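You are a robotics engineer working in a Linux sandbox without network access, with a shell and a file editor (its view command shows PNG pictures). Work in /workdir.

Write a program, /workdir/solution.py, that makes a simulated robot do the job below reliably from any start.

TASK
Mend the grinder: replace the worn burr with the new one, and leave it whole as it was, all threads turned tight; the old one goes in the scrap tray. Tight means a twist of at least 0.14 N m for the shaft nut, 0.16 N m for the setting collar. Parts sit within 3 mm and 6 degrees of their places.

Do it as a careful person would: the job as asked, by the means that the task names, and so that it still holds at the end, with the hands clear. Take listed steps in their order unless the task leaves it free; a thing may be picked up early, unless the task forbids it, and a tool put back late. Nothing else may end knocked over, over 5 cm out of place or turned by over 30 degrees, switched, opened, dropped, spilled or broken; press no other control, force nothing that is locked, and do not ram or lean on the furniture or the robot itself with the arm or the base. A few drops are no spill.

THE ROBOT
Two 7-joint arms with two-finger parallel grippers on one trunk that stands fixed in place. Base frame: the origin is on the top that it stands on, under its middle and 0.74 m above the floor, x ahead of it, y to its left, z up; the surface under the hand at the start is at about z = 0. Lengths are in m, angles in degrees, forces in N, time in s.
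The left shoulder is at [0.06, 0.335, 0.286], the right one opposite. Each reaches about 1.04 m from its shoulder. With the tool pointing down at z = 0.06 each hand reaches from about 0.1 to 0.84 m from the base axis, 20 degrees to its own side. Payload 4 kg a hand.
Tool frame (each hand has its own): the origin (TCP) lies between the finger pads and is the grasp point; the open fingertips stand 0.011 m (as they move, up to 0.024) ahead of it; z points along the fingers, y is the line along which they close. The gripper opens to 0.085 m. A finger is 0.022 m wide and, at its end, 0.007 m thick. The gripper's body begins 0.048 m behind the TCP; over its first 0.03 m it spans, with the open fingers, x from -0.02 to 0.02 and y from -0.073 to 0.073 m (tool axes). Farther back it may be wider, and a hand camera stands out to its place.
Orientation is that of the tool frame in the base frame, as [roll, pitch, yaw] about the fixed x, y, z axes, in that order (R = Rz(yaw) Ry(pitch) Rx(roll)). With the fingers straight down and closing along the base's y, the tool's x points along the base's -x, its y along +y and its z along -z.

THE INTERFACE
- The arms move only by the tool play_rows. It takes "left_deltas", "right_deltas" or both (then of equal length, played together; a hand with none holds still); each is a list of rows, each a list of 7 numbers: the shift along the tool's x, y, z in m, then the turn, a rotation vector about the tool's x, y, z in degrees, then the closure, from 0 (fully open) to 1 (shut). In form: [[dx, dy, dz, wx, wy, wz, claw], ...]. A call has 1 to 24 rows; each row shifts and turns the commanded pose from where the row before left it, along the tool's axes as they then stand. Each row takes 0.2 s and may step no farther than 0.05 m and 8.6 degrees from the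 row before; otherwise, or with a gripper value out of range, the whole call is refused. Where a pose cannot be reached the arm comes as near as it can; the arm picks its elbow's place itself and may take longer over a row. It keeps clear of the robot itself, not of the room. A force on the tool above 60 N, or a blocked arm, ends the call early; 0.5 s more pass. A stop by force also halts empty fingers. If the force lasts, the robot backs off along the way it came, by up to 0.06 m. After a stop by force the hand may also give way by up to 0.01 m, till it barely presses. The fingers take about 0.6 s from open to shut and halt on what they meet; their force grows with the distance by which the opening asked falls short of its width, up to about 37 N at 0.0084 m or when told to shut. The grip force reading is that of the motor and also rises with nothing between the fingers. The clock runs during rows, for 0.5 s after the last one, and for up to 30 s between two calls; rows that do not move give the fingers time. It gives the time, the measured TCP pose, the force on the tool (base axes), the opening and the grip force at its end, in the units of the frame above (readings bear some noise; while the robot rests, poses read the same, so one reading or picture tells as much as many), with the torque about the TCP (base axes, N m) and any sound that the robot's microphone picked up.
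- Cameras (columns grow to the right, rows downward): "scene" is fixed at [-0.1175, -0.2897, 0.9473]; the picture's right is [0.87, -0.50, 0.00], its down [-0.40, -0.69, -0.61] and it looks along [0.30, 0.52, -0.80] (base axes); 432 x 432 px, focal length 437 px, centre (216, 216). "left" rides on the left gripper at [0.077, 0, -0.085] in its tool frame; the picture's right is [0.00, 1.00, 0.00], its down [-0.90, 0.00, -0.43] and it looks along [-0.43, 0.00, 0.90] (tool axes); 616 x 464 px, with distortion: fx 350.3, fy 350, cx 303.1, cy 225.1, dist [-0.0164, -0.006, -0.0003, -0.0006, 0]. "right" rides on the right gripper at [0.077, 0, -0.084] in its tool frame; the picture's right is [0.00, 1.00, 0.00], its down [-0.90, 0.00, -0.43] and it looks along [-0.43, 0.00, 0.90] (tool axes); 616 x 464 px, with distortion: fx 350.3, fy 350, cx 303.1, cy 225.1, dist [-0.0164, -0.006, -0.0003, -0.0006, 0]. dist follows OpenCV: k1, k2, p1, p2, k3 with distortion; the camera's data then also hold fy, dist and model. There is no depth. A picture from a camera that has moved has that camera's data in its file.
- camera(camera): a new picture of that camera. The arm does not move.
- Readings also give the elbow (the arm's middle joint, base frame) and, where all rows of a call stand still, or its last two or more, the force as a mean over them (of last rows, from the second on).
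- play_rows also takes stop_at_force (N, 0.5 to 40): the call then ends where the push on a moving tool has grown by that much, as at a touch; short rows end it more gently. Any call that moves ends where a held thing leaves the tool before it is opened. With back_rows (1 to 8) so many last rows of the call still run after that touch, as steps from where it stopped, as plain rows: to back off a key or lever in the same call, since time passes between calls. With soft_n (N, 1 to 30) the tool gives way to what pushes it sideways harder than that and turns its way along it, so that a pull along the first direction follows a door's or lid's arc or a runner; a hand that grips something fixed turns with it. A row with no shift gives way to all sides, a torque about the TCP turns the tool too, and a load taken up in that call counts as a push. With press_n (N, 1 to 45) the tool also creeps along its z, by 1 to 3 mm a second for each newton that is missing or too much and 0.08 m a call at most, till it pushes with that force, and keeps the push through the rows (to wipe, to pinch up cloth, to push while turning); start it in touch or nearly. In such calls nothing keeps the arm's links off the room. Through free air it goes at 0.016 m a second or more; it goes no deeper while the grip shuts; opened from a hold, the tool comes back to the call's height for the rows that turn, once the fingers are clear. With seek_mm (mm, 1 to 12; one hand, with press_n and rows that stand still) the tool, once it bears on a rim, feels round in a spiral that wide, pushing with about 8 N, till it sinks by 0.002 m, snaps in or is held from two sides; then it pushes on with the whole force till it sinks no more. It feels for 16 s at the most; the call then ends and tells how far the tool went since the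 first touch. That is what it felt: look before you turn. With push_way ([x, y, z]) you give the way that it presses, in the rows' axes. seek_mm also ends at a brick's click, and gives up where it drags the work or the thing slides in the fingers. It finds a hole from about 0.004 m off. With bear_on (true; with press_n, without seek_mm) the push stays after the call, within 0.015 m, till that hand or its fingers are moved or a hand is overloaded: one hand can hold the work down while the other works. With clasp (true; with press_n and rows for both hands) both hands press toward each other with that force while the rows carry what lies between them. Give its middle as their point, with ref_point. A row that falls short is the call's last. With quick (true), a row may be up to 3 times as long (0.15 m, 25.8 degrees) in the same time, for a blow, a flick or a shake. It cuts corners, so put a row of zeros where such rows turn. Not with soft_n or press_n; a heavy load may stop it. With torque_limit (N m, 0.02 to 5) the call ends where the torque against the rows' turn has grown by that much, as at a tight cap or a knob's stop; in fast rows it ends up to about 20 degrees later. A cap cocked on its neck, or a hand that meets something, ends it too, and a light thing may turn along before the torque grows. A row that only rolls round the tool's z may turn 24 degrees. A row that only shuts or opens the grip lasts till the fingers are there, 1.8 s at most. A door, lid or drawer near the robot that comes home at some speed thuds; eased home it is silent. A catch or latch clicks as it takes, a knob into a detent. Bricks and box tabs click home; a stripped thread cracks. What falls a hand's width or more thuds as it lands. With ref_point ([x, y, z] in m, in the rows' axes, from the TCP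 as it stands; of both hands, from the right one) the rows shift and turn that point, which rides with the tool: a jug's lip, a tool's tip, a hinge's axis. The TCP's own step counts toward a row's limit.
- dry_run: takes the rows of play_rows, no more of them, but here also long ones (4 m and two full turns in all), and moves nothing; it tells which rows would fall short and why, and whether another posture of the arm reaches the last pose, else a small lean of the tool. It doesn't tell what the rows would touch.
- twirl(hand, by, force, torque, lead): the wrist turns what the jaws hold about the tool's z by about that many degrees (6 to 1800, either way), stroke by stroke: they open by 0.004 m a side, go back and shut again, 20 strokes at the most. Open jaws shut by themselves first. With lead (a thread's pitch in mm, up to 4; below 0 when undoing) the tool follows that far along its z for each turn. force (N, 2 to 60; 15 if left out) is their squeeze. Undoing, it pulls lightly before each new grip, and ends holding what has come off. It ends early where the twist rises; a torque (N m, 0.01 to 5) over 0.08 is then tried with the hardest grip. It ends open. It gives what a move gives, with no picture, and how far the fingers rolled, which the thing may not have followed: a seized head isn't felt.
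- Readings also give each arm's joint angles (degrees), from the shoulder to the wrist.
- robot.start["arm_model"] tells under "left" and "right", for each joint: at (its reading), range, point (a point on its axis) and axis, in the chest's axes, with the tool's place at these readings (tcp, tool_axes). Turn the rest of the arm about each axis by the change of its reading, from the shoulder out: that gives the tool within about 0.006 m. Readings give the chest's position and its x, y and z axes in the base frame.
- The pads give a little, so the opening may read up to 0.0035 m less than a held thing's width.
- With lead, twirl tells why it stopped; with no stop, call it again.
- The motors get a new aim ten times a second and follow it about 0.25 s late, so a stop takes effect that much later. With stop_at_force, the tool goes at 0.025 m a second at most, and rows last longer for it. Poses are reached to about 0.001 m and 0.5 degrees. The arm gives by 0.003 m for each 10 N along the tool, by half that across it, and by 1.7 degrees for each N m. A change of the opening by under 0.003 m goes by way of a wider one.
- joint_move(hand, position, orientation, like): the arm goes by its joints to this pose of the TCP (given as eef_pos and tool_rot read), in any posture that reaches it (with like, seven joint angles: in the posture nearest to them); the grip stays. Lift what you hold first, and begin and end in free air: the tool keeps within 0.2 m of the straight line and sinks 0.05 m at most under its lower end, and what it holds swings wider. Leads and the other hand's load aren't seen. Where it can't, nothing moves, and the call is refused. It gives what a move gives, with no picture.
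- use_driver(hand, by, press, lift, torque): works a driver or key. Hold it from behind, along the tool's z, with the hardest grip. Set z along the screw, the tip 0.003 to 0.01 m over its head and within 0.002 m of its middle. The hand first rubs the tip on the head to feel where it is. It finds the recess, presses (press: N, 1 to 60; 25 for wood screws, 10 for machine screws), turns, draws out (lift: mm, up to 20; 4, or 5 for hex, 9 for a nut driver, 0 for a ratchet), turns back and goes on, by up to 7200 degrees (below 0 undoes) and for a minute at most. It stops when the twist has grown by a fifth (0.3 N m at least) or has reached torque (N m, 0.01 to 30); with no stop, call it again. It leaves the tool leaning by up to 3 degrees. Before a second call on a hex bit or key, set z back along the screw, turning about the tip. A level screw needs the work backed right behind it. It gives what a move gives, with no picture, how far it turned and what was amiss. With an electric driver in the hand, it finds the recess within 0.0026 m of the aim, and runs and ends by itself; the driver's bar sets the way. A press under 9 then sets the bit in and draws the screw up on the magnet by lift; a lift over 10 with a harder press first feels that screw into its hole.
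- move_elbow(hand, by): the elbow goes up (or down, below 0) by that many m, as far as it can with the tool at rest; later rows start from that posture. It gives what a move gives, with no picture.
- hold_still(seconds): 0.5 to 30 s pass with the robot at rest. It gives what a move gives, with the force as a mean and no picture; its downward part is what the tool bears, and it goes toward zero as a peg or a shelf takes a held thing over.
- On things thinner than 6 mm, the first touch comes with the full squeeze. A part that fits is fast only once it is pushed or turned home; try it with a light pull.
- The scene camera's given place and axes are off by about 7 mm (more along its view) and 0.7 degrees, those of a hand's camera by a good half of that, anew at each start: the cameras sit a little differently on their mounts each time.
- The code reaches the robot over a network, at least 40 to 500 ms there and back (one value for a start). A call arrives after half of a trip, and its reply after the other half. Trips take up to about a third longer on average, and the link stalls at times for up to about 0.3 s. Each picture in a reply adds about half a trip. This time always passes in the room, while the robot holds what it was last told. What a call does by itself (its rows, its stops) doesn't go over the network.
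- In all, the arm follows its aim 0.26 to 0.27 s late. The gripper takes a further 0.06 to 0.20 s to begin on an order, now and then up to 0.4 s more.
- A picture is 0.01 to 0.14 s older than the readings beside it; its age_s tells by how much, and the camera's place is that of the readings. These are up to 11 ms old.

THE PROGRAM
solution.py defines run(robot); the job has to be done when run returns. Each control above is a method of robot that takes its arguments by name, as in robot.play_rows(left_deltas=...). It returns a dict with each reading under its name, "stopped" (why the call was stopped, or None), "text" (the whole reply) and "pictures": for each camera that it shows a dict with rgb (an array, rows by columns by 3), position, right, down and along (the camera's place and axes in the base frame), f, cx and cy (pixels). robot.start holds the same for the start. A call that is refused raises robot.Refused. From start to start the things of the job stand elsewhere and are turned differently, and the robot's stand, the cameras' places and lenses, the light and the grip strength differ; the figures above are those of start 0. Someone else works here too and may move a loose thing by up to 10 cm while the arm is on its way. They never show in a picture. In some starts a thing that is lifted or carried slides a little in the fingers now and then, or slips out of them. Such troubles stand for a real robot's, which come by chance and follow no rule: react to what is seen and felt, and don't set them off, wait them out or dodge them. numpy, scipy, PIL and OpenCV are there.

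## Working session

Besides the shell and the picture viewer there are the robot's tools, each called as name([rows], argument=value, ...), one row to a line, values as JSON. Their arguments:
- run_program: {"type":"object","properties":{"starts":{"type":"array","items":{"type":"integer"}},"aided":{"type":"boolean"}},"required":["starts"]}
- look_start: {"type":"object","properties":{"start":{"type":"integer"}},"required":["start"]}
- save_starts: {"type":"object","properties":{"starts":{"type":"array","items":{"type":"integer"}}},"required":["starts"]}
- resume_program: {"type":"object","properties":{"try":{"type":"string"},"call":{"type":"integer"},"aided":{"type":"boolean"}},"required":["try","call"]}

Start 0 reads:
t: 0.0
left_eef_pos: [0.3831, 0.4425, 0.4153]
left_tool_rot: [180.0, 0.0, -180.0]
left_contact_force: [-0.1, -0.3, -0.4]
left_torque: [0.0, -0.03, -0.02]
left_grip_width: 0.0852
left_gripper_force: 0.1
left_joint angles: [-0.6, 3.5, 20.6, 83.2, -1.2, 93.5, -159.0]
left_elbow: [0.0874, 0.3372, 0.7041]
right_eef_pos: [0.3756, 0.0186, 0.39]
right_tool_rot: [-180.0, 0.0, 180.0]
right_contact_force: [0.2, 0.1, -0.1]
right_torque: [-0.02, 0.02, 0.0]
right_grip_width: 0.0852
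right_gripper_force: 0.1
right_joint angles: [50.8, 21.8, 5.2, 64.1, -1.9, 94.2, 133.9]
right_elbow: [0.1627, -0.2125, 0.6767]
chest position: [0.0001, -0.0001, 0.2856]
chest axes: [[1.0, 0.0, 0.0], [0.0, 1.0, 0.0], [0.0, 0.0, 1.0]]
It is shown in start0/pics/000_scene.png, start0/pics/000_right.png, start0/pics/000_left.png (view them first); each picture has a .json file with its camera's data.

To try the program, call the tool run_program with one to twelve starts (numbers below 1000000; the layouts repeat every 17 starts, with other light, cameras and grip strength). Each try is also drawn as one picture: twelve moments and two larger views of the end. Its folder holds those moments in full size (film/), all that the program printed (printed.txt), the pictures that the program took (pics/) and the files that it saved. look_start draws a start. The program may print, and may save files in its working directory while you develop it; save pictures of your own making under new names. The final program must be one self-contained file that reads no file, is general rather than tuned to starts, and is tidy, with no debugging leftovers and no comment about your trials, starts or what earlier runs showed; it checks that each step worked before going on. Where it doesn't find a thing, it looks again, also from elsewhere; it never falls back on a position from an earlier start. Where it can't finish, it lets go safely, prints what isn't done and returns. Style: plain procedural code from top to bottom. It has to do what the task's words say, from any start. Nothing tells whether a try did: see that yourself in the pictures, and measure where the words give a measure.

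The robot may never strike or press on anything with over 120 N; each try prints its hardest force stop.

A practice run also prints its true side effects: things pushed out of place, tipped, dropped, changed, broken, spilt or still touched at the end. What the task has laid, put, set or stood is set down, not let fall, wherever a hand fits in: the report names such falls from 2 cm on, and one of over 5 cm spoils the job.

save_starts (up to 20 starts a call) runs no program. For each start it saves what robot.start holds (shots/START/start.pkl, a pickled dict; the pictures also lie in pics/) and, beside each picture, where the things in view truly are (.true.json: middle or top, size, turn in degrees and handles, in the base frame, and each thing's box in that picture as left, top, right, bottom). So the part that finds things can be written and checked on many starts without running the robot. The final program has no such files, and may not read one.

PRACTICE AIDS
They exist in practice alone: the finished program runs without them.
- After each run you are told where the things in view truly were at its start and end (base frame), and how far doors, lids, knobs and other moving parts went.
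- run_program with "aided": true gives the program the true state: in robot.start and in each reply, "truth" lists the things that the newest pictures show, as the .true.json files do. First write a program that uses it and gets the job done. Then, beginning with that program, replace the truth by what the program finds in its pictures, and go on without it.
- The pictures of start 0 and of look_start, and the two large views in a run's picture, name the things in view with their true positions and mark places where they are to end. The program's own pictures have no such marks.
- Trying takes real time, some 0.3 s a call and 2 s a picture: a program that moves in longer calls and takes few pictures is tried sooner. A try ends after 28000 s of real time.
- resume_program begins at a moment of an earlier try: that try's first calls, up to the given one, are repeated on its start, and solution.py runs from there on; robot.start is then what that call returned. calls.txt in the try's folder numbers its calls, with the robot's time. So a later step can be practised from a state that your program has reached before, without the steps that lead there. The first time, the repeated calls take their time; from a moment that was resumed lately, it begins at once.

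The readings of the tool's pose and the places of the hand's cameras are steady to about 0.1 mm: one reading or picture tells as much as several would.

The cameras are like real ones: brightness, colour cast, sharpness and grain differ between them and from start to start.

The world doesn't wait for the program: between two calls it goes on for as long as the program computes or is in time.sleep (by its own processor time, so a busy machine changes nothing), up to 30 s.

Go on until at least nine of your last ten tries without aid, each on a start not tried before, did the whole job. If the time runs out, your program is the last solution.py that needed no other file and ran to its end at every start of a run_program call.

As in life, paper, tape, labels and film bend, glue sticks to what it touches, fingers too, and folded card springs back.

```bash
cd /workdir; ls -laR . | head -50; cat start0/pics/*.json; nproc; python3 -c "import sys, cv2, numpy, scipy; print(sys.version, cv2.__version__, numpy.__version__, scipy.__version__)"
```

```text
.:
total 16
drwxr-xr-x  4 agent agent 4096 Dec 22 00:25 .
drwxr-xr-x 22 root  root  4096 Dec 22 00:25 ..
drwxr-xr-x  2 agent agent 4096 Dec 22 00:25 pics
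drwxr-xr-x  3 agent agent 4096 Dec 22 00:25 start0

./pics:
total 8
drwxr-xr-x 2 agent agent 4096 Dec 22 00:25 .
drwxr-xr-x 4 agent agent 4096 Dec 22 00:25 ..

./start0:
total 12
drwxr-xr-x 3 agent agent 4096 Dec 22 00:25 .
drwxr-xr-x 4 agent agent 4096 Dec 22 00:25 ..
drwxr-xr-x 2 agent agent 4096 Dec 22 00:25 pics

./start0/pics:
total 880
drwxr-xr-x 2 agent agent   4096 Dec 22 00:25 .
drwxr-xr-x 3 agent agent   4096 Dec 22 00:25 ..
-rw-r--r-- 1 agent agent    273 Jan  1  1970 000_left.json
-rw-r--r-- 1 agent agent 315795 Jan  1  1970 000_left.png
-rw-r--r-- 1 agent agent    274 Jan  1  1970 000_right.json
-rw-r--r-- 1 agent agent 295709 Jan  1  1970 000_right.png
-rw-r--r-- 1 agent agent    199 Jan  1  1970 000_scene.json
-rw-r--r-- 1 agent agent 259531 Jan  1  1970 000_scene.png
{"position": [0.3063, 0.4419, 0.5001], "right": [-0.0008, 1.0, 0.001], "down": [0.9024, 0.0003, 0.4309], "along": [0.4309, 0.0012, -0.9024], "f": 350.3, "cx": 303.1, "cy": 225.1, "fy": 350.0, "dist": [-0.0164, -0.006, -0.0003, -0.0006, 0], "model": "radial", "age_s": 0.02}{"position": [0.2997, 0.0183, 0.474], "right": [-0.0007, 1.0, 0.0009], "down": [0.9022, 0.0002, 0.4314], "along": [0.4314, 0.0011, -0.9022], "f": 350.3, "cx": 303.1, "cy": 225.1, "fy": 350.0, "dist": [-0.0164, -0.006, -0.0003, -0.0006, 0], "model": "radial", "age_s": 0.026}{"position": [-0.1175, -0.2897, 0.9473], "right": [0.8659, -0.5002, 0.0], "down": [-0.3982, -0.6894, -0.6052], "along": [0.3027, 0.524, -0.7961], "f": 437.2, "cx": 216.0, "cy": 216.0, "age_s": 0.038}2
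3.13.15 (main, Aug  5 2026, 12:25:43) [GCC 15.3.0] 4.12.0 2.3.5 1.16.1
```

View /workdir/start0/pics/000_scene.png

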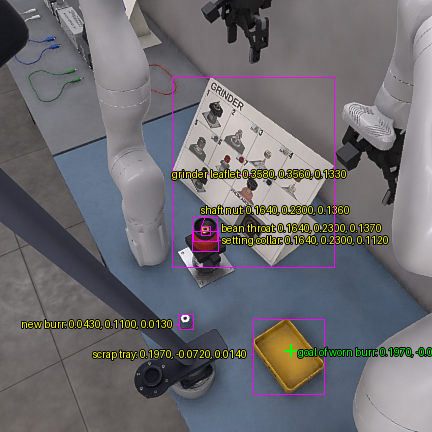

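View /workdir/start0/pics/000_right.png

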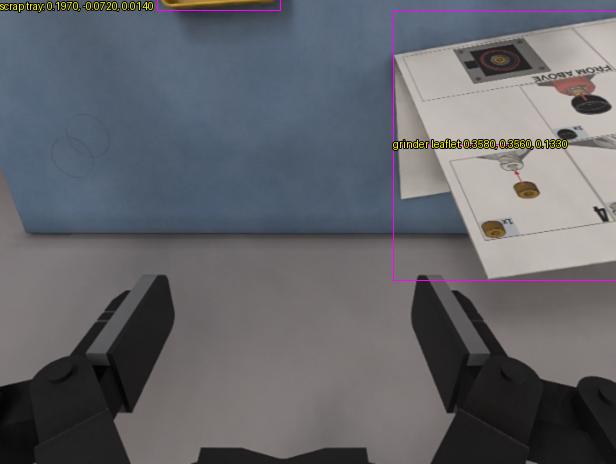

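View /workdir/start0/pics/000_left.png

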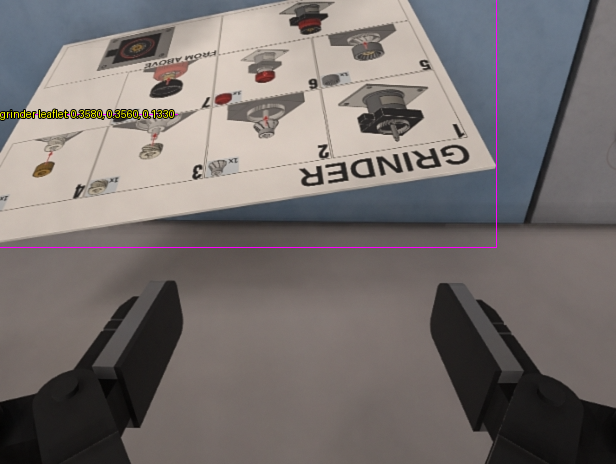

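save_starts(starts=[0,1,2,3,4,5,6,7,8,9,10,11,12,13,14,15,16])

```text
shots/0: start.pkl, pics/000_scene.true.json, pics/000_right.true.json, pics/000_left.true.json
shots/1: start.pkl, pics/000_scene.true.json, pics/000_right.true.json, pics/000_left.true.json
shots/2: start.pkl, pics/000_scene.true.json, pics/000_right.true.json, pics/000_left.true.json
shots/3: start.pkl, pics/000_scene.true.json, pics/000_right.true.json, pics/000_left.true.json
shots/4: start.pkl, pics/000_scene.true.json, pics/000_right.true.json, pics/000_left.true.json
shots/5: start.pkl, pics/000_scene.true.json, pics/000_right.true.json, pics/000_left.true.json
shots/6: start.pkl, pics/000_scene.true.json, pics/000_right.true.json, pics/000_left.true.json
shots/7: start.pkl, pics/000_scene.true.json, pics/000_right.true.json, pics/000_left.true.json
shots/8: start.pkl, pics/000_scene.true.json, pics/000_right.true.json, pics/000_left.true.json
shots/9: start.pkl, pics/000_scene.true.json, pics/000_right.true.json, pics/000_left.true.json
shots/10: start.pkl, pics/000_scene.true.json, pics/000_right.true.json, pics/000_left.true.json
shots/11: start.pkl, pics/000_scene.true.json, pics/000_right.true.json, pics/000_left.true.json
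shots/12: start.pkl, pics/000_scene.true.json, pics/000_right.true.json, pics/000_left.true.json
shots/13: start.pkl, pics/000_scene.true.json, pics/000_right.true.json, pics/000_left.true.json
shots/14: start.pkl, pics/000_scene.true.json, pics/000_right.true.json, pics/000_left.true.json
shots/15: start.pkl, pics/000_scene.true.json, pics/000_right.true.json, pics/000_left.true.json
shots/16: start.pkl, pics/000_scene.true.json, pics/000_right.true.json, pics/000_left.true.json
```

```bash
cd /workdir; ls shots/0 shots/0/pics; cat shots/0/pics/000_scene.true.json; echo; python3 -c "
import pickle, pprint, json
s=pickle.load(open('shots/0/start.pkl','rb'))
for k,v in s.items():
    if k=='pictures':
        for c,p in v.items(): print(c,{a:(b if a!='rgb' else b.shape) for a,b in p.items()})
    else: print(k, v)
"
python3 -c "
import json,glob
for i in range(17):
    d={}
    for c in ['scene','left','right']:
        t=json.load(open(f'/workdir/shots/{i}/pics/000_{c}.true.json'))
        print(i,c,json.dumps(t)[:50])
        break
"
```

```text
shots/0:
pics
start.pkl

shots/0/pics:
000_left.json
000_left.png
000_left.true.json
000_right.json
000_right.png
000_right.true.json
000_scene.json
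000_scene.png
000_scene.true.json
{"time_s": 0.0, "things": [{"name": "new burr", "centre": [0.043, 0.11, 0.013], "size": [0.032, 0.032, 0.026], "yaw": -110.0, "tilt": 0, "foot_top_z": [0.0, 0.026], "box": [179, 314, 193, 329]}, {"name": "bean throat", "centre": [0.164, 0.23, 0.137], "size": [0.054, 0.054, 0.03], "yaw": -90.0, "tilt": 0, "foot_top_z": [0.122, 0.152], "box": [193, 217, 217, 241]}, {"name": "shaft nut", "centre": [0.164, 0.23, 0.136], "size": [0.02, 0.019, 0.012], "yaw": -90.0, "tilt": 0, "foot_top_z": [0.13, 0.142], "box": [201, 226, 210, 235]}, {"name": "setting collar", "centre": [0.164, 0.23, 0.112], "size": [0.059, 0.059, 0.036], "yaw": -90.0, "tilt": 0, "foot_top_z": [0.094, 0.13], "box": [192, 231, 218, 251]}, {"name": "scrap", "top": [0.197, -0.072, 0.004], "size": [0.124, 0.094], "yaw": -87.0}, {"name": "grinder leaflet", "centre": [0.358, 0.356, 0.133], "size": [0.42, 0.193, 0.265], "yaw": -80.0, "tilt": 0, "foot_top_z": [0.0, 0.265], "box": [172, 77, 334, 267]}, {"name": "scrap tray", "centre": [0.197, -0.072, 0.014], "size": [0.13, 0.1, 0.028], "yaw": -87.0, "tilt": 0, "foot_top_z": [0.0, 0.028], "box": [253, 319, 324, 394]}]}
stopped None
text t: 0.0
left_eef_pos: [0.3831, 0.4425, 0.4153]
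left_tool_rot: [180.0, 0.0, -180.0]
left_contact_force: [-0.1, -0.3, -0.4]
left_torque: [0.0, -0.03, -0.02]
left_grip_width: 0.0852
left_gripper_force: 0.1
left_joint angles: [-0.6, 3.5, 20.6, 83.2, -1.2, 93.5, -159.0]
left_elbow: [0.0874, 0.3372, 0.7041]
right_eef_pos: [0.3756, 0.0186, 0.39]
right_tool_rot: [-180.0, 0.0, 180.0]
right_contact_force: [0.2, 0.1, -0.1]
right_torque: [-0.02, 0.02, 0.0]
right_grip_width: 0.0852
right_gripper_force: 0.1
right_joint angles: [50.8, 21.8, 5.2, 64.1, -1.9, 94.2, 133.9]
right_elbow: [0.1627, -0.2125, 0.6767]
chest position: [0.0001, -0.0001, 0.2856]
chest axes: [[1.0, 0.0, 0.0], [0.0, 1.0, 0.0], [0.0, 0.0, 1.0]]
t 0.0
left_eef_pos [0.3831, 0.4425, 0.4153]
left_tool_rot [180.0, 0.0, -180.0]
left_contact_force [-0.1, -0.3, -0.4]
left_torque [0.0, -0.03, -0.02]
left_grip_width 0.0852
left_gripper_force 0.1
left_joint angles [-0.6, 3.5, 20.6, 83.2, -1.2, 93.5, -159.0]
left_elbow [0.0874, 0.3372, 0.7041]
right_eef_pos [0.3756, 0.0186, 0.39]
right_tool_rot [-180.0, 0.0, 180.0]
right_contact_force [0.2, 0.1, -0.1]
right_torque [-0.02, 0.02, 0.0]
right_grip_width 0.0852
right_gripper_force 0.1
right_joint angles [50.8, 21.8, 5.2, 64.1, -1.9, 94.2, 133.9]
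right_elbow [0.1627, -0.2125, 0.6767]
chest position [0.0001, -0.0001, 0.2856]
chest axes [[1.0, 0.0, 0.0], [0.0, 1.0, 0.0], [0.0, 0.0, 1.0]]
scene {'position': array([-0.1175, -0.2897,  0.9473]), 'right': array([ 0.8659, -0.5002,  0.    ]), 'down': array([-0.3982, -0.6894, -0.6052]), 'along': array([ 0.3027,  0.524 , -0.7961]), 'f': 437.2, 'cx': 216.0, 'cy': 216.0, 'age_s': 0.038, 'rgb': (432, 432, 3)}
right {'position': array([0.2997, 0.0183, 0.474 ]), 'right': array([-7.e-04,  1.e+00,  9.e-04]), 'down': array([9.022e-01, 2.000e-04, 4.314e-01]), 'along': array([ 0.4314,  0.0011, -0.9022]), 'f': 350.3, 'cx': 303.1, 'cy': 225.1, 'fy': 350.0, 'dist': array([-0.0164, -0.006 , -0.0003, -0.0006,  0.    ]), 'model': 'radial', 'age_s': 0.026, 'rgb': (464, 616, 3)}
left {'position': array([0.3063, 0.4419, 0.5001]), 'right': array([-8.e-04,  1.e+00,  1.e-03]), 'down': array([9.024e-01, 3.000e-04, 4.309e-01]), 'along': array([ 0.4309,  0.0012, -0.9024]), 'f': 350.3, 'cx': 303.1, 'cy': 225.1, 'fy': 350.0, 'dist': array([-0.0164, -0.006 , -0.0003, -0.0006,  0.    ]), 'model': 'radial', 'age_s': 0.02, 'rgb': (464, 616, 3)}
arm_model {'left': {'at': [-0.57, 3.5, 20.59, 83.2, -1.23, 93.53, -158.96], 'range': [[-175.0, 175.0], [-126.0, 126.0], [-175.0, 175.0], [2.0, 145.0], [-175.0, 175.0], [-117.0, 117.0], [-175.0, 175.0]], 'point': [[0.06, 0.33, -0.1283], [0.0599, 0.3354, 0.0], [0.0727, 0.3419, 0.21], [0.0879, 0.3361, 0.4199], [0.2843, 0.4048, 0.4326], [0.3831, 0.4426, 0.4391], [0.3831, 0.4425, 0.2716]], 'axis': [[0.0, 0.0, -1.0], [-0.01, 1.0, 0.0], [0.0611, 0.0006, 0.9981], [-0.3603, 0.9326, 0.0215], [0.9315, 0.3585, 0.0615], [-0.3591, 0.9333, 0.0], [0.0, 0.0, -1.0]], 'slides': [False, False, False, False, False, False, False], 'tcp': [0.3831, 0.4425, 0.1296], 'tool_axes': [[-1.0, -0.0001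, 0.0], [-0.0001, 1.0, 0.0], [0.0, 0.0, -1.0]]}, 'right': {'at': [50.8, 21.76, 5.2, 64.07, -1.92, 94.24, 133.9], 'range': [[-175.0, 175.0], [-126.0, 126.0], [-175.0, 175.0], [2.0, 145.0], [-175.0, 175.0], [-117.0, 117.0], [-175.0, 175.0]], 'point': [[0.06, -0.33, -0.1283], [0.0642, -0.3334, 0.0], [0.1184, -0.277, 0.1954], [0.1631, -0.2121, 0.3906], [0.3026, -0.0579, 0.4058], [0.3757, 0.0184, 0.4137], [0.3756, 0.0185, 0.2462]], 'axis': [[0.0, 0.0, 1.0], [-0.775, 0.632, 0.0], [-0.2343, -0.2873, -0.9288], [-0.7186, 0.6947, -0.0336], [-0.6913, -0.7187, -0.0741], [-0.7207, 0.6933, -0.0002], [-0.0003, 0.0, 1.0]], 'slides': [False, False, False, False, False, False, False], 'tcp': [0.3757, 0.0185, 0.1042], 'tool_axes': [[-1.0, -0.0001, -0.0003], [-0.0002, 1.0, 0.0], [0.0003, 0.0, -1.0]]}}
0 scene {"time_s": 0.0, "things": [{"name": "new burr", "c
1 scene {"time_s": 0.0, "things": [{"name": "new burr", "c
2 scene {"time_s": 0.0, "things": [{"name": "new burr", "c
3 scene {"time_s": 0.0, "things": [{"name": "new burr", "c
4 scene {"time_s": 0.0, "things": [{"name": "new burr", "c
5 scene {"time_s": 0.0, "things": [{"name": "new burr", "c
6 scene {"time_s": 0.0, "things": [{"name": "new burr", "c
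7 scene {"time_s": 0.0, "things": [{"name": "new burr", "c
8 scene {"time_s": 0.0, "things": [{"name": "new burr", "c
9 scene {"time_s": 0.0, "things": [{"name": "new burr", "c
10 scene {"time_s": 0.0, "things": [{"name": "new burr", "c
11 scene {"time_s": 0.0, "things": [{"name": "new burr", "c
12 scene {"time_s": 0.0, "things": [{"name": "new burr", "c
13 scene {"time_s": 0.0, "things": [{"name": "new burr", "c
14 scene {"time_s": 0.0, "things": [{"name": "new burr", "c
15 scene {"time_s": 0.0, "things": [{"name": "new burr", "c
16 scene {"time_s": 0.0, "things": [{"name": "new burr", "c
```

```bash
cd /workdir; python3 -c "
from PIL import Image
W=432
im=Image.new('RGB',(W*4,W*3))
for i in range(12):
    im.paste(Image.open(f'shots/{i}/pics/000_scene.png'),((i%4)*W,(i//4)*W))
im.save('pics/m0.png')
im=Image.new('RGB',(W*3,W*2))
for i in range(12,17):
    im.paste(Image.open(f'shots/{i}/pics/000_scene.png'),(((i-12)%3)*W,((i-12)//3)*W))
im.save('pics/m1.png')
"
```

```text
(no output)
```

View /workdir/pics/m0.png

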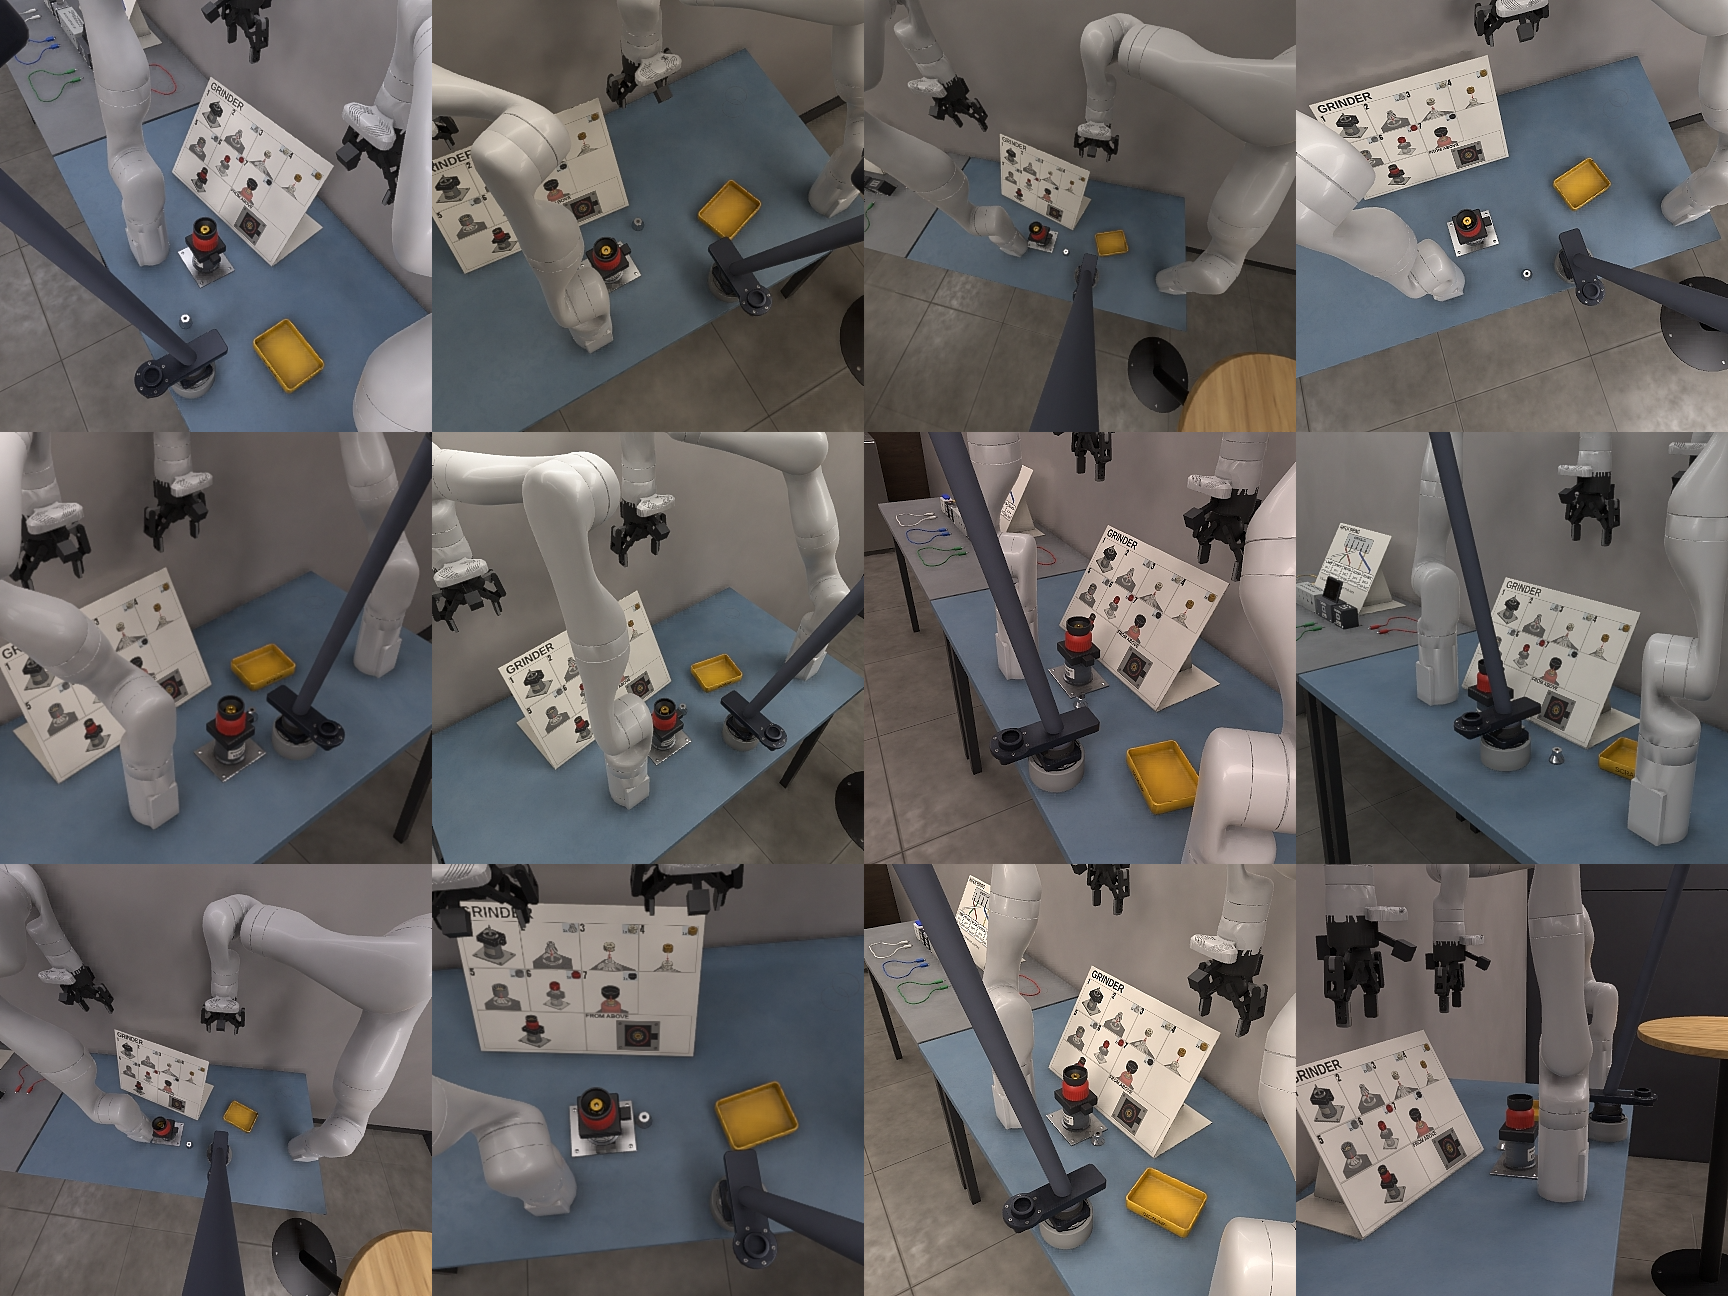

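View /workdir/pics/m1.png

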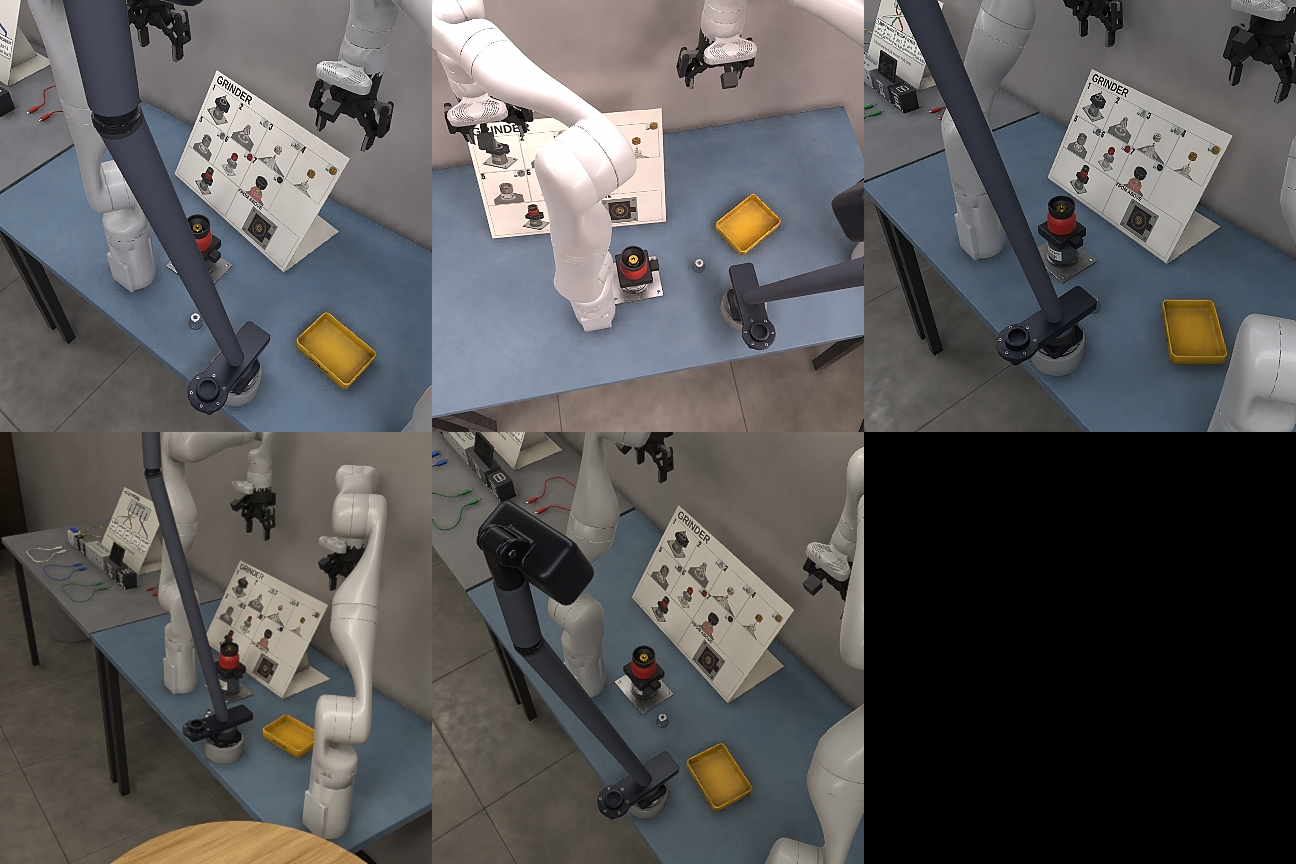

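```bash
cd /workdir; python3 -c "
import json,glob,pickle
for i in range(17):
    d={}
    for c in ['scene','left','right']:
        t=json.load(open(f'/workdir/shots/{i}/pics/000_{c}.true.json'))
        for th in t['things']: d[th['name']]=th
    s=pickle.load(open(f'shots/{i}/start.pkl','rb'))
    print(i, 'L',s['left_eef_pos'],s['left_tool_rot'],s['left_joint angles'],'R',s['right_eef_pos'],s['right_joint angles'], s['chest position'], s['arm_model']['left']['point'][0],s['arm_model']['right']['point'][0])
    for n,th in d.items():
        if n!='scrap': print('    ',n,th.get('centre',th.get('top')),th['size'],th['yaw'],th.get('foot_top_z'))
    for c in ['left','right']:
        p=s['pictures'][c]; print('    ',c,p['rgb'].shape,p['f'],p['cx'],p['cy'],p.get('dist'),p.get('model'), (p['position']-s[c+'_eef_pos']).round(4), p['along'])
"
```

```text
0 L [0.3831, 0.4425, 0.4153] [180.0, 0.0, -180.0] [-0.6, 3.5, 20.6, 83.2, -1.2, 93.5, -159.0] R [0.3756, 0.0186, 0.39] [50.8, 21.8, 5.2, 64.1, -1.9, 94.2, 133.9] [0.0001, -0.0001, 0.2856] [0.06, 0.33, -0.1283] [0.06, -0.33, -0.1283]
     new burr [0.043, 0.11, 0.013] [0.032, 0.032, 0.026] -110.0 [0.0, 0.026]
     bean throat [0.164, 0.23, 0.137] [0.054, 0.054, 0.03] -90.0 [0.122, 0.152]
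     shaft nut [0.164, 0.23, 0.136] [0.02, 0.019, 0.012] -90.0 [0.13, 0.142]
     setting collar [0.164, 0.23, 0.112] [0.059, 0.059, 0.036] -90.0 [0.094, 0.13]
     grinder leaflet [0.358, 0.356, 0.133] [0.42, 0.193, 0.265] -80.0 [0.0, 0.265]
     scrap tray [0.197, -0.072, 0.014] [0.13, 0.1, 0.028] -87.0 [0.0, 0.028]
     left (464, 616, 3) 350.3 303.1 225.1 [-0.0164 -0.006  -0.0003 -0.0006  0.    ] radial [-0.0768 -0.0006  0.0848] [ 0.4309  0.0012 -0.9024]
     right (464, 616, 3) 350.3 303.1 225.1 [-0.0164 -0.006  -0.0003 -0.0006  0.    ] radial [-0.0759 -0.0003  0.084 ] [ 0.4314  0.0011 -0.9022]
1 L [0.4271, 0.459, 0.3566] [180.0, 0.0, -180.0] [5.0, 10.9, 30.7, 86.5, -5.6, 84.2, -154.2] R [0.3749, 0.0238, 0.3072] [47.6, 23.0, -0.9, 77.3, 0.5, 79.7, 131.5] [-0.0001, 0.0001, 0.2858] [0.06, 0.33, -0.1283] [0.06, -0.33, -0.1283]
     new burr [0.23, 0.115, 0.013] [0.032, 0.032, 0.026] -119.0 [0.0, 0.026]
     bean throat [0.164, 0.23, 0.137] [0.054, 0.054, 0.03] -90.0 [0.122, 0.152]
     shaft nut [0.164, 0.23, 0.136] [0.02, 0.019, 0.012] -90.0 [0.13, 0.142]
     setting collar [0.164, 0.23, 0.112] [0.059, 0.059, 0.036] -90.0 [0.094, 0.13]
     grinder leaflet [0.399, 0.31, 0.133] [0.42, 0.193, 0.265] -95.0 [0.0, 0.265]
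     scrap tray [0.148, -0.095, 0.014] [0.13, 0.1, 0.028] -72.0 [0.0, 0.028]
     left (464, 616, 3) 350.3 303.1 225.1 [-0.0164 -0.006  -0.0003 -0.0006  0.    ] radial [-0.0762  0.0006  0.0849] [ 0.4302  0.0012 -0.9027]
     right (464, 616, 3) 350.3 303.1 225.1 [-0.0164 -0.006  -0.0003 -0.0006  0.    ] radial [-0.0773  0.0011  0.0841] [ 0.4313  0.0012 -0.9022]
2 L [0.3463, 0.4864, 0.3737] [180.0, 0.0, 180.0] [-15.9, 1.4, 13.4, 92.8, -0.3, 85.8, -150.7] R [0.3713, 0.0603, 0.3075] [52.0, 26.5, 1.1, 71.7, -0.5, 81.7, 129.1] [-0.0, 0.0002, 0.2858] [0.06, 0.33, -0.1283] [0.06, -0.33, -0.1283]
     new burr [0.079, 0.109, 0.013] [0.032, 0.032, 0.026] -105.0 [0.0, 0.026]
     bean throat [0.114, 0.23, 0.137] [0.054, 0.054, 0.03] -90.0 [0.122, 0.152]
     setting collar [0.114, 0.23, 0.112] [0.059, 0.059, 0.036] -90.0 [0.094, 0.13]
     grinder leaflet [0.335, 0.285, 0.133] [0.42, 0.193, 0.265] -105.0 [0.0, 0.265]
     scrap tray [0.165, -0.077, 0.014] [0.13, 0.1, 0.028] -68.0 [0.0, 0.028]
     left (464, 616, 3) 350.3 303.1 225.1 [-0.0164 -0.006  -0.0003 -0.0006  0.    ] radial [-0.0772  0.0001  0.0847] [ 4.300e-01 -1.000e-04 -9.029e-01]
     right (464, 616, 3) 350.3 303.1 225.1 [-0.0164 -0.006  -0.0003 -0.0006  0.    ] radial [-0.0772 -0.0004  0.0841] [ 4.300e-01  5.000e-04 -9.028e-01]
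3 L [0.3473, 0.5273, 0.3657] [-180.0, 0.0, -180.0] [-16.6, 4.5, 20.0, 91.2, -1.6, 84.6, -143.3] R [0.4594, 0.0223, 0.3626] [40.6, 31.4, -1.3, 53.7, 0.7, 94.9, 138.3] [0.0002, -0.0, 0.2857] [0.06, 0.33, -0.1283] [0.06, -0.33, -0.1283]
     new burr [0.013, 0.126, 0.013] [0.032, 0.032, 0.026] -56.0 [0.0, 0.026]
     bean throat [0.164, 0.23, 0.137] [0.054, 0.054, 0.03] -90.0 [0.122, 0.152]
     shaft nut [0.164, 0.23, 0.136] [0.02, 0.019, 0.012] -90.0 [0.13, 0.142]
     setting collar [0.164, 0.23, 0.112] [0.059, 0.059, 0.036] -90.0 [0.094, 0.13]
     grinder leaflet [0.442, 0.279, 0.133] [0.42, 0.193, 0.265] -90.0 [0.0, 0.265]
     left (464, 616, 3) 350.3 303.1 225.1 [-0.0164 -0.006  -0.0003 -0.0006  0.    ] radial [-0.0779 -0.0002  0.0851] [ 4.306e-01 -2.000e-04 -9.025e-01]
     right (464, 616, 3) 350.3 303.1 225.1 [-0.0164 -0.006  -0.0003 -0.0006  0.    ] radial [-0.0771 -0.0012  0.084 ] [ 4.309e-01  1.000e-04 -9.024e-01]
4 L [0.3151, 0.3349, 0.4022] [-180.0, 0.0, 180.0] [90.5, -28.2, 53.7, 97.7, 22.7, 99.2, 143.5] R [0.3753, 0.0255, 0.3412] [48.4, 22.6, 0.3, 71.7, -0.1, 85.7, 131.8] [-0.0001, -0.0002, 0.2858] [0.06, 0.33, -0.1283] [0.06, -0.33, -0.1283]
     new burr [0.113, 0.025, 0.013] [0.032, 0.032, 0.026] -100.0 [0.0, 0.026]
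     bean throat [0.064, 0.13, 0.137] [0.054, 0.054, 0.03] -90.0 [0.122, 0.152]
     shaft nut [0.064, 0.13, 0.136] [0.02, 0.019, 0.012] -90.0 [0.13, 0.142]
     setting collar [0.064, 0.13, 0.112] [0.059, 0.059, 0.036] -90.0 [0.094, 0.13]
     grinder leaflet [0.33, 0.249, 0.133] [0.42, 0.193, 0.265] -86.0 [0.0, 0.265]
     scrap tray [0.21, -0.096, 0.014] [0.13, 0.1, 0.028] -98.0 [0.0, 0.028]
     left (464, 616, 3) 350.3 303.1 225.1 [-0.0164 -0.006  -0.0003 -0.0006  0.    ] radial [-0.077   0.0005  0.0846] [ 4.295e-01 -5.000e-04 -9.031e-01]
     right (464, 616, 3) 350.3 303.1 225.1 [-0.0164 -0.006  -0.0003 -0.0006  0.    ] radial [-0.0775  0.      0.0844] [ 4.297e-01 -9.000e-04 -9.030e-01]
5 L [0.4254, 0.4641, 0.3622] [180.0, 0.0, 180.0] [-1.3, 10.5, 23.8, 85.4, -4.2, 85.0, -155.0] R [0.3695, 0.0694, 0.3996] [55.7, 27.5, 7.2, 53.3, -3.3, 99.3, 130.2] [0.0, 0.0001, 0.2858] [0.06, 0.33, -0.1283] [0.06, -0.33, -0.1283]
     new burr [0.154, 0.078, 0.013] [0.032, 0.032, 0.026] -98.0 [0.0, 0.026]
     bean throat [0.114, 0.18, 0.137] [0.054, 0.054, 0.03] -90.0 [0.122, 0.152]
     shaft nut [0.114, 0.18, 0.136] [0.02, 0.019, 0.012] -90.0 [0.13, 0.142]
     setting collar [0.114, 0.18, 0.112] [0.059, 0.059, 0.036] -90.0 [0.094, 0.13]
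     grinder leaflet [0.326, 0.255, 0.133] [0.42, 0.193, 0.265] -83.0 [0.0, 0.265]
     left (464, 616, 3) 350.3 303.1 225.1 [-0.0164 -0.006  -0.0003 -0.0006  0.    ] radial [-0.0759 -0.0004  0.0847] [ 0.4302 -0.001  -0.9027]
     right (464, 616, 3) 350.3 303.1 225.1 [-0.0164 -0.006  -0.0003 -0.0006  0.    ] radial [-0.0763  0.001   0.0844] [ 0.4307 -0.0013 -0.9025]
6 L [0.3056, 0.4495, 0.4081] [180.0, 0.0, -180.0] [-53.2, -5.5, -23.4, 92.6, -2.2, 92.4, -150.2] R [0.3714, 0.0587, 0.3076] [51.8, 26.4, 1.1, 72.0, -0.5, 81.6, 129.3] [-0.0, -0.0, 0.2858] [0.06, 0.33, -0.1283] [0.06, -0.33, -0.1283]
     new burr [0.124, 0.142, 0.013] [0.032, 0.032, 0.026] -126.0 [0.0, 0.026]
     feed worm [0.164, 0.23, 0.124] [0.022, 0.022, 0.012] -90.0 [0.118, 0.13]
     grinding ring [0.164, 0.23, 0.106] [0.044, 0.044, 0.028] -90.0 [0.092, 0.12]
     bean throat [0.164, 0.23, 0.137] [0.054, 0.054, 0.03] -90.0 [0.122, 0.152]
     shaft nut [0.164, 0.23, 0.136] [0.02, 0.019, 0.012] -90.0 [0.13, 0.142]
     setting collar [0.164, 0.23, 0.112] [0.059, 0.059, 0.036] -90.0 [0.094, 0.13]
     grinder leaflet [0.338, 0.264, 0.133] [0.42, 0.193, 0.265] -86.0 [0.0, 0.265]
     scrap tray [0.159, -0.108, 0.014] [0.13, 0.1, 0.028] -102.0 [0.0, 0.028]
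     left (464, 616, 3) 350.3 303.1 225.1 [-0.0164 -0.006  -0.0003 -0.0006  0.    ] radial [-0.0779  0.0001  0.0847] [ 4.305e-01 -9.000e-04 -9.026e-01]
     right (464, 616, 3) 350.3 303.1 225.1 [-0.0164 -0.006  -0.0003 -0.0006  0.    ] radial [-0.0771 -0.001   0.0839] [ 4.304e-01 -7.000e-04 -9.026e-01]
7 L [0.3542, 0.1266, 0.386] [-180.0, 0.0, 180.0] [11.6, 7.3, -26.6, 84.9, 3.3, 88.5, 141.9] R [0.3329, -0.1749, 0.4373] [25.9, 0.4, -3.4, 82.3, 0.0, 97.4, 150.6] [0.0001, -0.0, 0.2857] [0.06, 0.33, -0.1283] [0.06, -0.33, -0.1283]
     new burr [0.073, -0.071, 0.013] [0.032, 0.032, 0.026] -88.0 [0.0, 0.026]
     bean throat [0.064, 0.13, 0.137] [0.054, 0.054, 0.03] -90.0 [0.122, 0.152]
     setting collar [0.064, 0.13, 0.112] [0.059, 0.059, 0.036] -90.0 [0.094, 0.13]
     grinder leaflet [0.237, 0.134, 0.133] [0.42, 0.193, 0.265] -88.0 [0.0, 0.265]
     left (464, 616, 3) 350.3 303.1 225.1 [-0.0164 -0.006  -0.0003 -0.0006  0.    ] radial [-0.0764 -0.0008  0.0849] [ 4.289e-01  5.000e-04 -9.033e-01]
     right (464, 616, 3) 350.3 303.1 225.1 [-0.0164 -0.006  -0.0003 -0.0006  0.    ] radial [-0.0757  0.0003  0.084 ] [ 4.291e-01  5.000e-04 -9.033e-01]
8 L [0.3946, 0.4873, 0.3631] [180.0, 0.0, -180.0] [-4.3, 7.7, 24.8, 88.4, -3.2, 84.6, -150.8] R [0.3748, 0.0341, 0.33] [49.0, 23.6, 0.0, 72.2, 0.0, 84.2, 131.0] [-0.0001, 0.0001, 0.2859] [0.06, 0.33, -0.1283] [0.06, -0.33, -0.1283]
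     new burr [0.024, 0.129, 0.013] [0.032, 0.032, 0.026] -97.0 [0.0, 0.026]
     bean throat [0.064, 0.23, 0.137] [0.054, 0.054, 0.03] -90.0 [0.122, 0.152]
     setting collar [0.064, 0.23, 0.112] [0.059, 0.059, 0.036] -90.0 [0.094, 0.13]
     grinder leaflet [0.283, 0.288, 0.133] [0.42, 0.193, 0.265] -106.0 [0.0, 0.265]
     scrap tray [0.17, -0.079, 0.014] [0.13, 0.1, 0.028] -114.0 [0.0, 0.028]
     left (464, 616, 3) 350.3 303.1 225.1 [-0.0164 -0.006  -0.0003 -0.0006  0.    ] radial [-0.0773 -0.0003  0.0848] [ 4.296e-01  2.000e-04 -9.030e-01]
     right (464, 616, 3) 350.3 303.1 225.1 [-0.0164 -0.006  -0.0003 -0.0006  0.    ] radial [-0.0769 -0.0007  0.0843] [ 4.296e-01  4.000e-04 -9.030e-01]
9 L [0.3163, 0.3339, 0.4357] [-180.0, 0.0, -180.0] [78.4, -20.2, 52.1, 91.1, 16.1, 101.2, 155.1] R [0.3688, 0.0742, 0.3724] [55.2, 27.5, 5.1, 58.2, -2.4, 94.3, 129.2] [-0.0, -0.0, 0.2858] [0.06, 0.33, -0.1283] [0.06, -0.33, -0.1283]
     new burr [0.171, 0.15, 0.013] [0.032, 0.032, 0.026] -96.0 [0.0, 0.026]
     feed worm [0.164, 0.23, 0.124] [0.022, 0.022, 0.012] -90.0 [0.118, 0.13]
     grinding ring [0.164, 0.23, 0.106] [0.044, 0.044, 0.028] -90.0 [0.092, 0.12]
     bean throat [0.164, 0.23, 0.137] [0.054, 0.054, 0.03] -90.0 [0.122, 0.152]
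     shaft nut [0.164, 0.23, 0.136] [0.02, 0.019, 0.012] -90.0 [0.13, 0.142]
     setting collar [0.164, 0.23, 0.112] [0.059, 0.059, 0.036] -90.0 [0.094, 0.13]
     worn burr [0.164, 0.23, 0.105] [0.032, 0.032, 0.026] -90.0 [0.092, 0.118]
     grinder leaflet [0.415, 0.238, 0.133] [0.42, 0.193, 0.265] -97.0 [0.0, 0.265]
     scrap tray [0.155, -0.058, 0.014] [0.13, 0.1, 0.028] -76.0 [0.0, 0.028]
     left (464, 616, 3) 350.3 303.1 225.1 [-0.0164 -0.006  -0.0003 -0.0006  0.    ] radial [-0.0776  0.0003  0.0848] [ 4.306e-01  6.000e-04 -9.025e-01]
     right (464, 616, 3) 350.3 303.1 225.1 [-0.0164 -0.006  -0.0003 -0.0006  0.    ] radial [-0.0775 -0.0006  0.0843] [ 4.307e-01  4.000e-04 -9.024e-01]
10 L [0.4243, 0.4955, 0.4007] [-180.0, 0.0, 180.0] [3.7, 12.8, 37.6, 76.9, -7.8, 92.9, -147.1] R [0.3742, 0.0392, 0.3076] [49.4, 24.5, 0.0, 75.0, 0.0, 80.5, 130.6] [-0.0, -0.0001, 0.2859] [0.06, 0.33, -0.1283] [0.06, -0.33, -0.1283]
     new burr [0.174, 0.152, 0.013] [0.032, 0.032, 0.026] -56.0 [0.0, 0.026]
     bean throat [0.164, 0.23, 0.137] [0.054, 0.054, 0.03] -90.0 [0.122, 0.152]
     shaft nut [0.164, 0.23, 0.136] [0.02, 0.019, 0.012] -90.0 [0.13, 0.142]
     setting collar [0.164, 0.23, 0.112] [0.059, 0.059, 0.036] -90.0 [0.094, 0.13]
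     grinder leaflet [0.326, 0.258, 0.133] [0.42, 0.193, 0.265] -86.0 [0.0, 0.265]
     scrap tray [0.187, -0.065, 0.014] [0.13, 0.1, 0.028] -66.0 [0.0, 0.028]
     left (464, 616, 3) 350.3 303.1 225.1 [-0.0164 -0.006  -0.0003 -0.0006  0.    ] radial [-0.0768 -0.0007  0.085 ] [ 4.306e-01  4.000e-04 -9.025e-01]
     right (464, 616, 3) 350.3 303.1 225.1 [-0.0164 -0.006  -0.0003 -0.0006  0.    ] radial [-0.076  -0.0002  0.0842] [ 4.304e-01  6.000e-04 -9.026e-01]
11 L [0.3569, 0.531, 0.3617] [-180.0, 0.1, -180.0] [-11.2, 6.0, 26.4, 90.5, -2.7, 84.0, -142.3] R [0.3741, 0.04, 0.3073] [49.5, 24.6, 0.0, 74.9, 0.0, 80.5, 130.5] [-0.0, -0.0001, 0.2857] [0.06, 0.33, -0.1283] [0.06, -0.33, -0.1283]
     new burr [0.221, 0.141, 0.013] [0.032, 0.032, 0.026] -59.0 [0.0, 0.026]
     bean throat [0.164, 0.23, 0.137] [0.054, 0.054, 0.03] -90.0 [0.122, 0.152]
     setting collar [0.164, 0.23, 0.112] [0.059, 0.059, 0.036] -90.0 [0.094, 0.13]
     grinder leaflet [0.397, 0.356, 0.133] [0.42, 0.193, 0.265] -102.0 [0.0, 0.265]
     scrap tray [0.159, -0.092, 0.014] [0.13, 0.1, 0.028] -83.0 [0.0, 0.028]
     left (464, 616, 3) 350.3 303.1 225.1 [-0.0164 -0.006  -0.0003 -0.0006  0.    ] radial [-0.0764  0.0001  0.0846] [ 4.326e-01 -3.000e-04 -9.016e-01]
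     right (464, 616, 3) 350.3 303.1 225.1 [-0.0164 -0.006  -0.0003 -0.0006  0.    ] radial [-0.077   0.0006  0.0844] [ 4.316e-01 -5.000e-04 -9.020e-01]
12 L [0.3123, 0.4447, 0.4099] [180.0, 0.0, -180.0] [-59.3, -5.0, -30.4, 91.6, -2.5, 92.7, -151.1] R [0.3732, 0.047, 0.352] [51.6, 24.6, 2.6, 66.6, -1.1, 88.8, 130.7] [-0.0001, -0.0, 0.2858] [0.06, 0.33, -0.1283] [0.06, -0.33, -0.1283]
     new burr [0.047, 0.14, 0.013] [0.032, 0.032, 0.026] -100.0 [0.0, 0.026]
     feed worm [0.164, 0.23, 0.124] [0.022, 0.022, 0.012] -90.0 [0.118, 0.13]
     grinding ring [0.164, 0.23, 0.106] [0.044, 0.044, 0.028] -90.0 [0.092, 0.12]
     bean throat [0.164, 0.23, 0.137] [0.054, 0.054, 0.03] -90.0 [0.122, 0.152]
     shaft nut [0.164, 0.23, 0.136] [0.02, 0.019, 0.012] -90.0 [0.13, 0.142]
     setting collar [0.164, 0.23, 0.112] [0.059, 0.059, 0.036] -90.0 [0.094, 0.13]
     grinder leaflet [0.406, 0.255, 0.133] [0.42, 0.193, 0.265] -101.0 [0.0, 0.265]
     scrap tray [0.172, -0.121, 0.014] [0.13, 0.1, 0.028] -99.0 [0.0, 0.028]
     left (464, 616, 3) 350.3 303.1 225.1 [-0.0164 -0.006  -0.0003 -0.0006  0.    ] radial [-0.0766  0.0007  0.0847] [ 4.299e-01  9.000e-04 -9.029e-01]
     right (464, 616, 3) 350.3 303.1 225.1 [-0.0164 -0.006  -0.0003 -0.0006  0.    ] radial [-0.0775  0.0006  0.0843] [ 0.4301  0.0012 -0.9027]
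13 L [0.3096, 0.4466, 0.395] [-180.0, 0.0, 180.0] [-64.6, -5.5, -34.2, 94.4, -3.1, 90.1, -149.5] R [0.3758, 0.0194, 0.3692] [49.4, 21.8, 2.8, 67.8, -1.0, 90.4, 133.1] [0.0001, -0.0001, 0.2858] [0.06, 0.33, -0.1283] [0.06, -0.33, -0.1283]
     new burr [0.12, 0.075, 0.013] [0.032, 0.032, 0.026] -72.0 [0.0, 0.026]
     bean throat [0.114, 0.23, 0.137] [0.054, 0.054, 0.03] -90.0 [0.122, 0.152]
     shaft nut [0.114, 0.23, 0.136] [0.02, 0.019, 0.012] -90.0 [0.13, 0.142]
     setting collar [0.114, 0.23, 0.112] [0.059, 0.059, 0.036] -90.0 [0.094, 0.13]
     grinder leaflet [0.358, 0.33, 0.133] [0.42, 0.193, 0.265] -94.0 [0.0, 0.265]
     scrap tray [0.198, -0.063, 0.014] [0.13, 0.1, 0.028] -61.0 [0.0, 0.028]
     left (464, 616, 3) 350.3 303.1 225.1 [-0.0164 -0.006  -0.0003 -0.0006  0.    ] radial [-0.076  -0.0007  0.0849] [ 4.305e-01 -6.000e-04 -9.026e-01]
     right (464, 616, 3) 350.3 303.1 225.1 [-0.0164 -0.006  -0.0003 -0.0006  0.    ] radial [-0.0758  0.0004  0.0841] [ 4.308e-01 -5.000e-04 -9.025e-01]
14 L [0.4945, 0.4372, 0.3404] [-180.0, 0.0, 180.0] [23.9, 25.4, 60.5, 79.1, -21.9, 87.9, -145.1] R [0.4595, -0.0182, 0.3822] [34.3, 27.7, -6.8, 56.5, 3.2, 96.0, 140.0] [0.0001, 0.0, 0.286] [0.06, 0.33, -0.1283] [0.06, -0.33, -0.1283]
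     new burr [0.119, 0.033, 0.013] [0.032, 0.032, 0.026] -62.0 [0.0, 0.026]
     bean throat [0.164, 0.18, 0.137] [0.054, 0.054, 0.03] -90.0 [0.122, 0.152]
     shaft nut [0.164, 0.18, 0.136] [0.02, 0.019, 0.012] -90.0 [0.13, 0.142]
     setting collar [0.164, 0.18, 0.112] [0.059, 0.059, 0.036] -90.0 [0.094, 0.13]
     grinder leaflet [0.419, 0.223, 0.133] [0.42, 0.193, 0.265] -91.0 [0.0, 0.265]
     left (464, 616, 3) 350.3 303.1 225.1 [-0.0164 -0.006  -0.0003 -0.0006  0.    ] radial [-0.0774 -0.0006  0.0845] [ 4.288e-01  9.000e-04 -9.034e-01]
     right (464, 616, 3) 350.3 303.1 225.1 [-0.0164 -0.006  -0.0003 -0.0006  0.    ] radial [-0.0764 -0.0006  0.0842] [ 4.286e-01  6.000e-04 -9.035e-01]
15 L [0.3961, 0.4317, 0.3898] [180.0, 0.0, 180.0] [-2.4, 4.7, 16.4, 86.4, -1.3, 89.0, -161.3] R [0.4511, 0.0891, 0.3073] [47.5, 37.9, 1.6, 52.2, -1.0, 89.9, 133.7] [0.0001, 0.0, 0.2858] [0.06, 0.33, -0.1283] [0.06, -0.33, -0.1283]
     new burr [0.042, 0.145, 0.013] [0.032, 0.032, 0.026] -67.0 [0.0, 0.026]
     bean throat [0.164, 0.23, 0.137] [0.054, 0.054, 0.03] -90.0 [0.122, 0.152]
     setting collar [0.164, 0.23, 0.112] [0.059, 0.059, 0.036] -90.0 [0.094, 0.13]
     grinder leaflet [0.357, 0.322, 0.133] [0.42, 0.193, 0.265] -88.0 [0.0, 0.265]
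     scrap tray [0.177, -0.057, 0.014] [0.13, 0.1, 0.028] -79.0 [0.0, 0.028]
     left (464, 616, 3) 350.3 303.1 225.1 [-0.0164 -0.006  -0.0003 -0.0006  0.    ] radial [-0.0766 -0.0008  0.085 ] [ 4.312e-01  2.000e-04 -9.023e-01]
     right (464, 616, 3) 350.3 303.1 225.1 [-0.0164 -0.006  -0.0003 -0.0006  0.    ] radial [-0.0757 -0.0002  0.0842] [ 4.309e-01  8.000e-04 -9.024e-01]
16 L [0.4411, 0.577, 0.3317] [180.0, 0.0, -180.0] [-9.1, 21.5, 36.2, 78.6, -12.6, 83.9, -135.2] R [0.4597, 0.003, 0.359] [36.8, 29.6, -5.5, 57.6, 2.7, 92.9, 138.5] [0.0001, -0.0001, 0.2859] [0.06, 0.33, -0.1283] [0.06, -0.33, -0.1283]
     new burr [0.144, 0.127, 0.013] [0.032, 0.032, 0.026] -94.0 [0.0, 0.026]
     bean throat [0.164, 0.23, 0.137] [0.054, 0.054, 0.03] -90.0 [0.122, 0.152]
     shaft nut [0.164, 0.23, 0.136] [0.02, 0.019, 0.012] -90.0 [0.13, 0.142]
     setting collar [0.164, 0.23, 0.112] [0.059, 0.059, 0.036] -90.0 [0.094, 0.13]
     grinder leaflet [0.405, 0.279, 0.133] [0.42, 0.193, 0.265] -91.0 [0.0, 0.265]
     left (464, 616, 3) 350.3 303.1 225.1 [-0.0164 -0.006  -0.0003 -0.0006  0.    ] radial [-0.0776 -0.0003  0.0843] [ 4.309e-01 -7.000e-04 -9.024e-01]
     right (464, 616, 3) 350.3 303.1 225.1 [-0.0164 -0.006  -0.0003 -0.0006  0.    ] radial [-0.0766 -0.001   0.0844] [ 4.313e-01  6.000e-04 -9.022e-01]
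```

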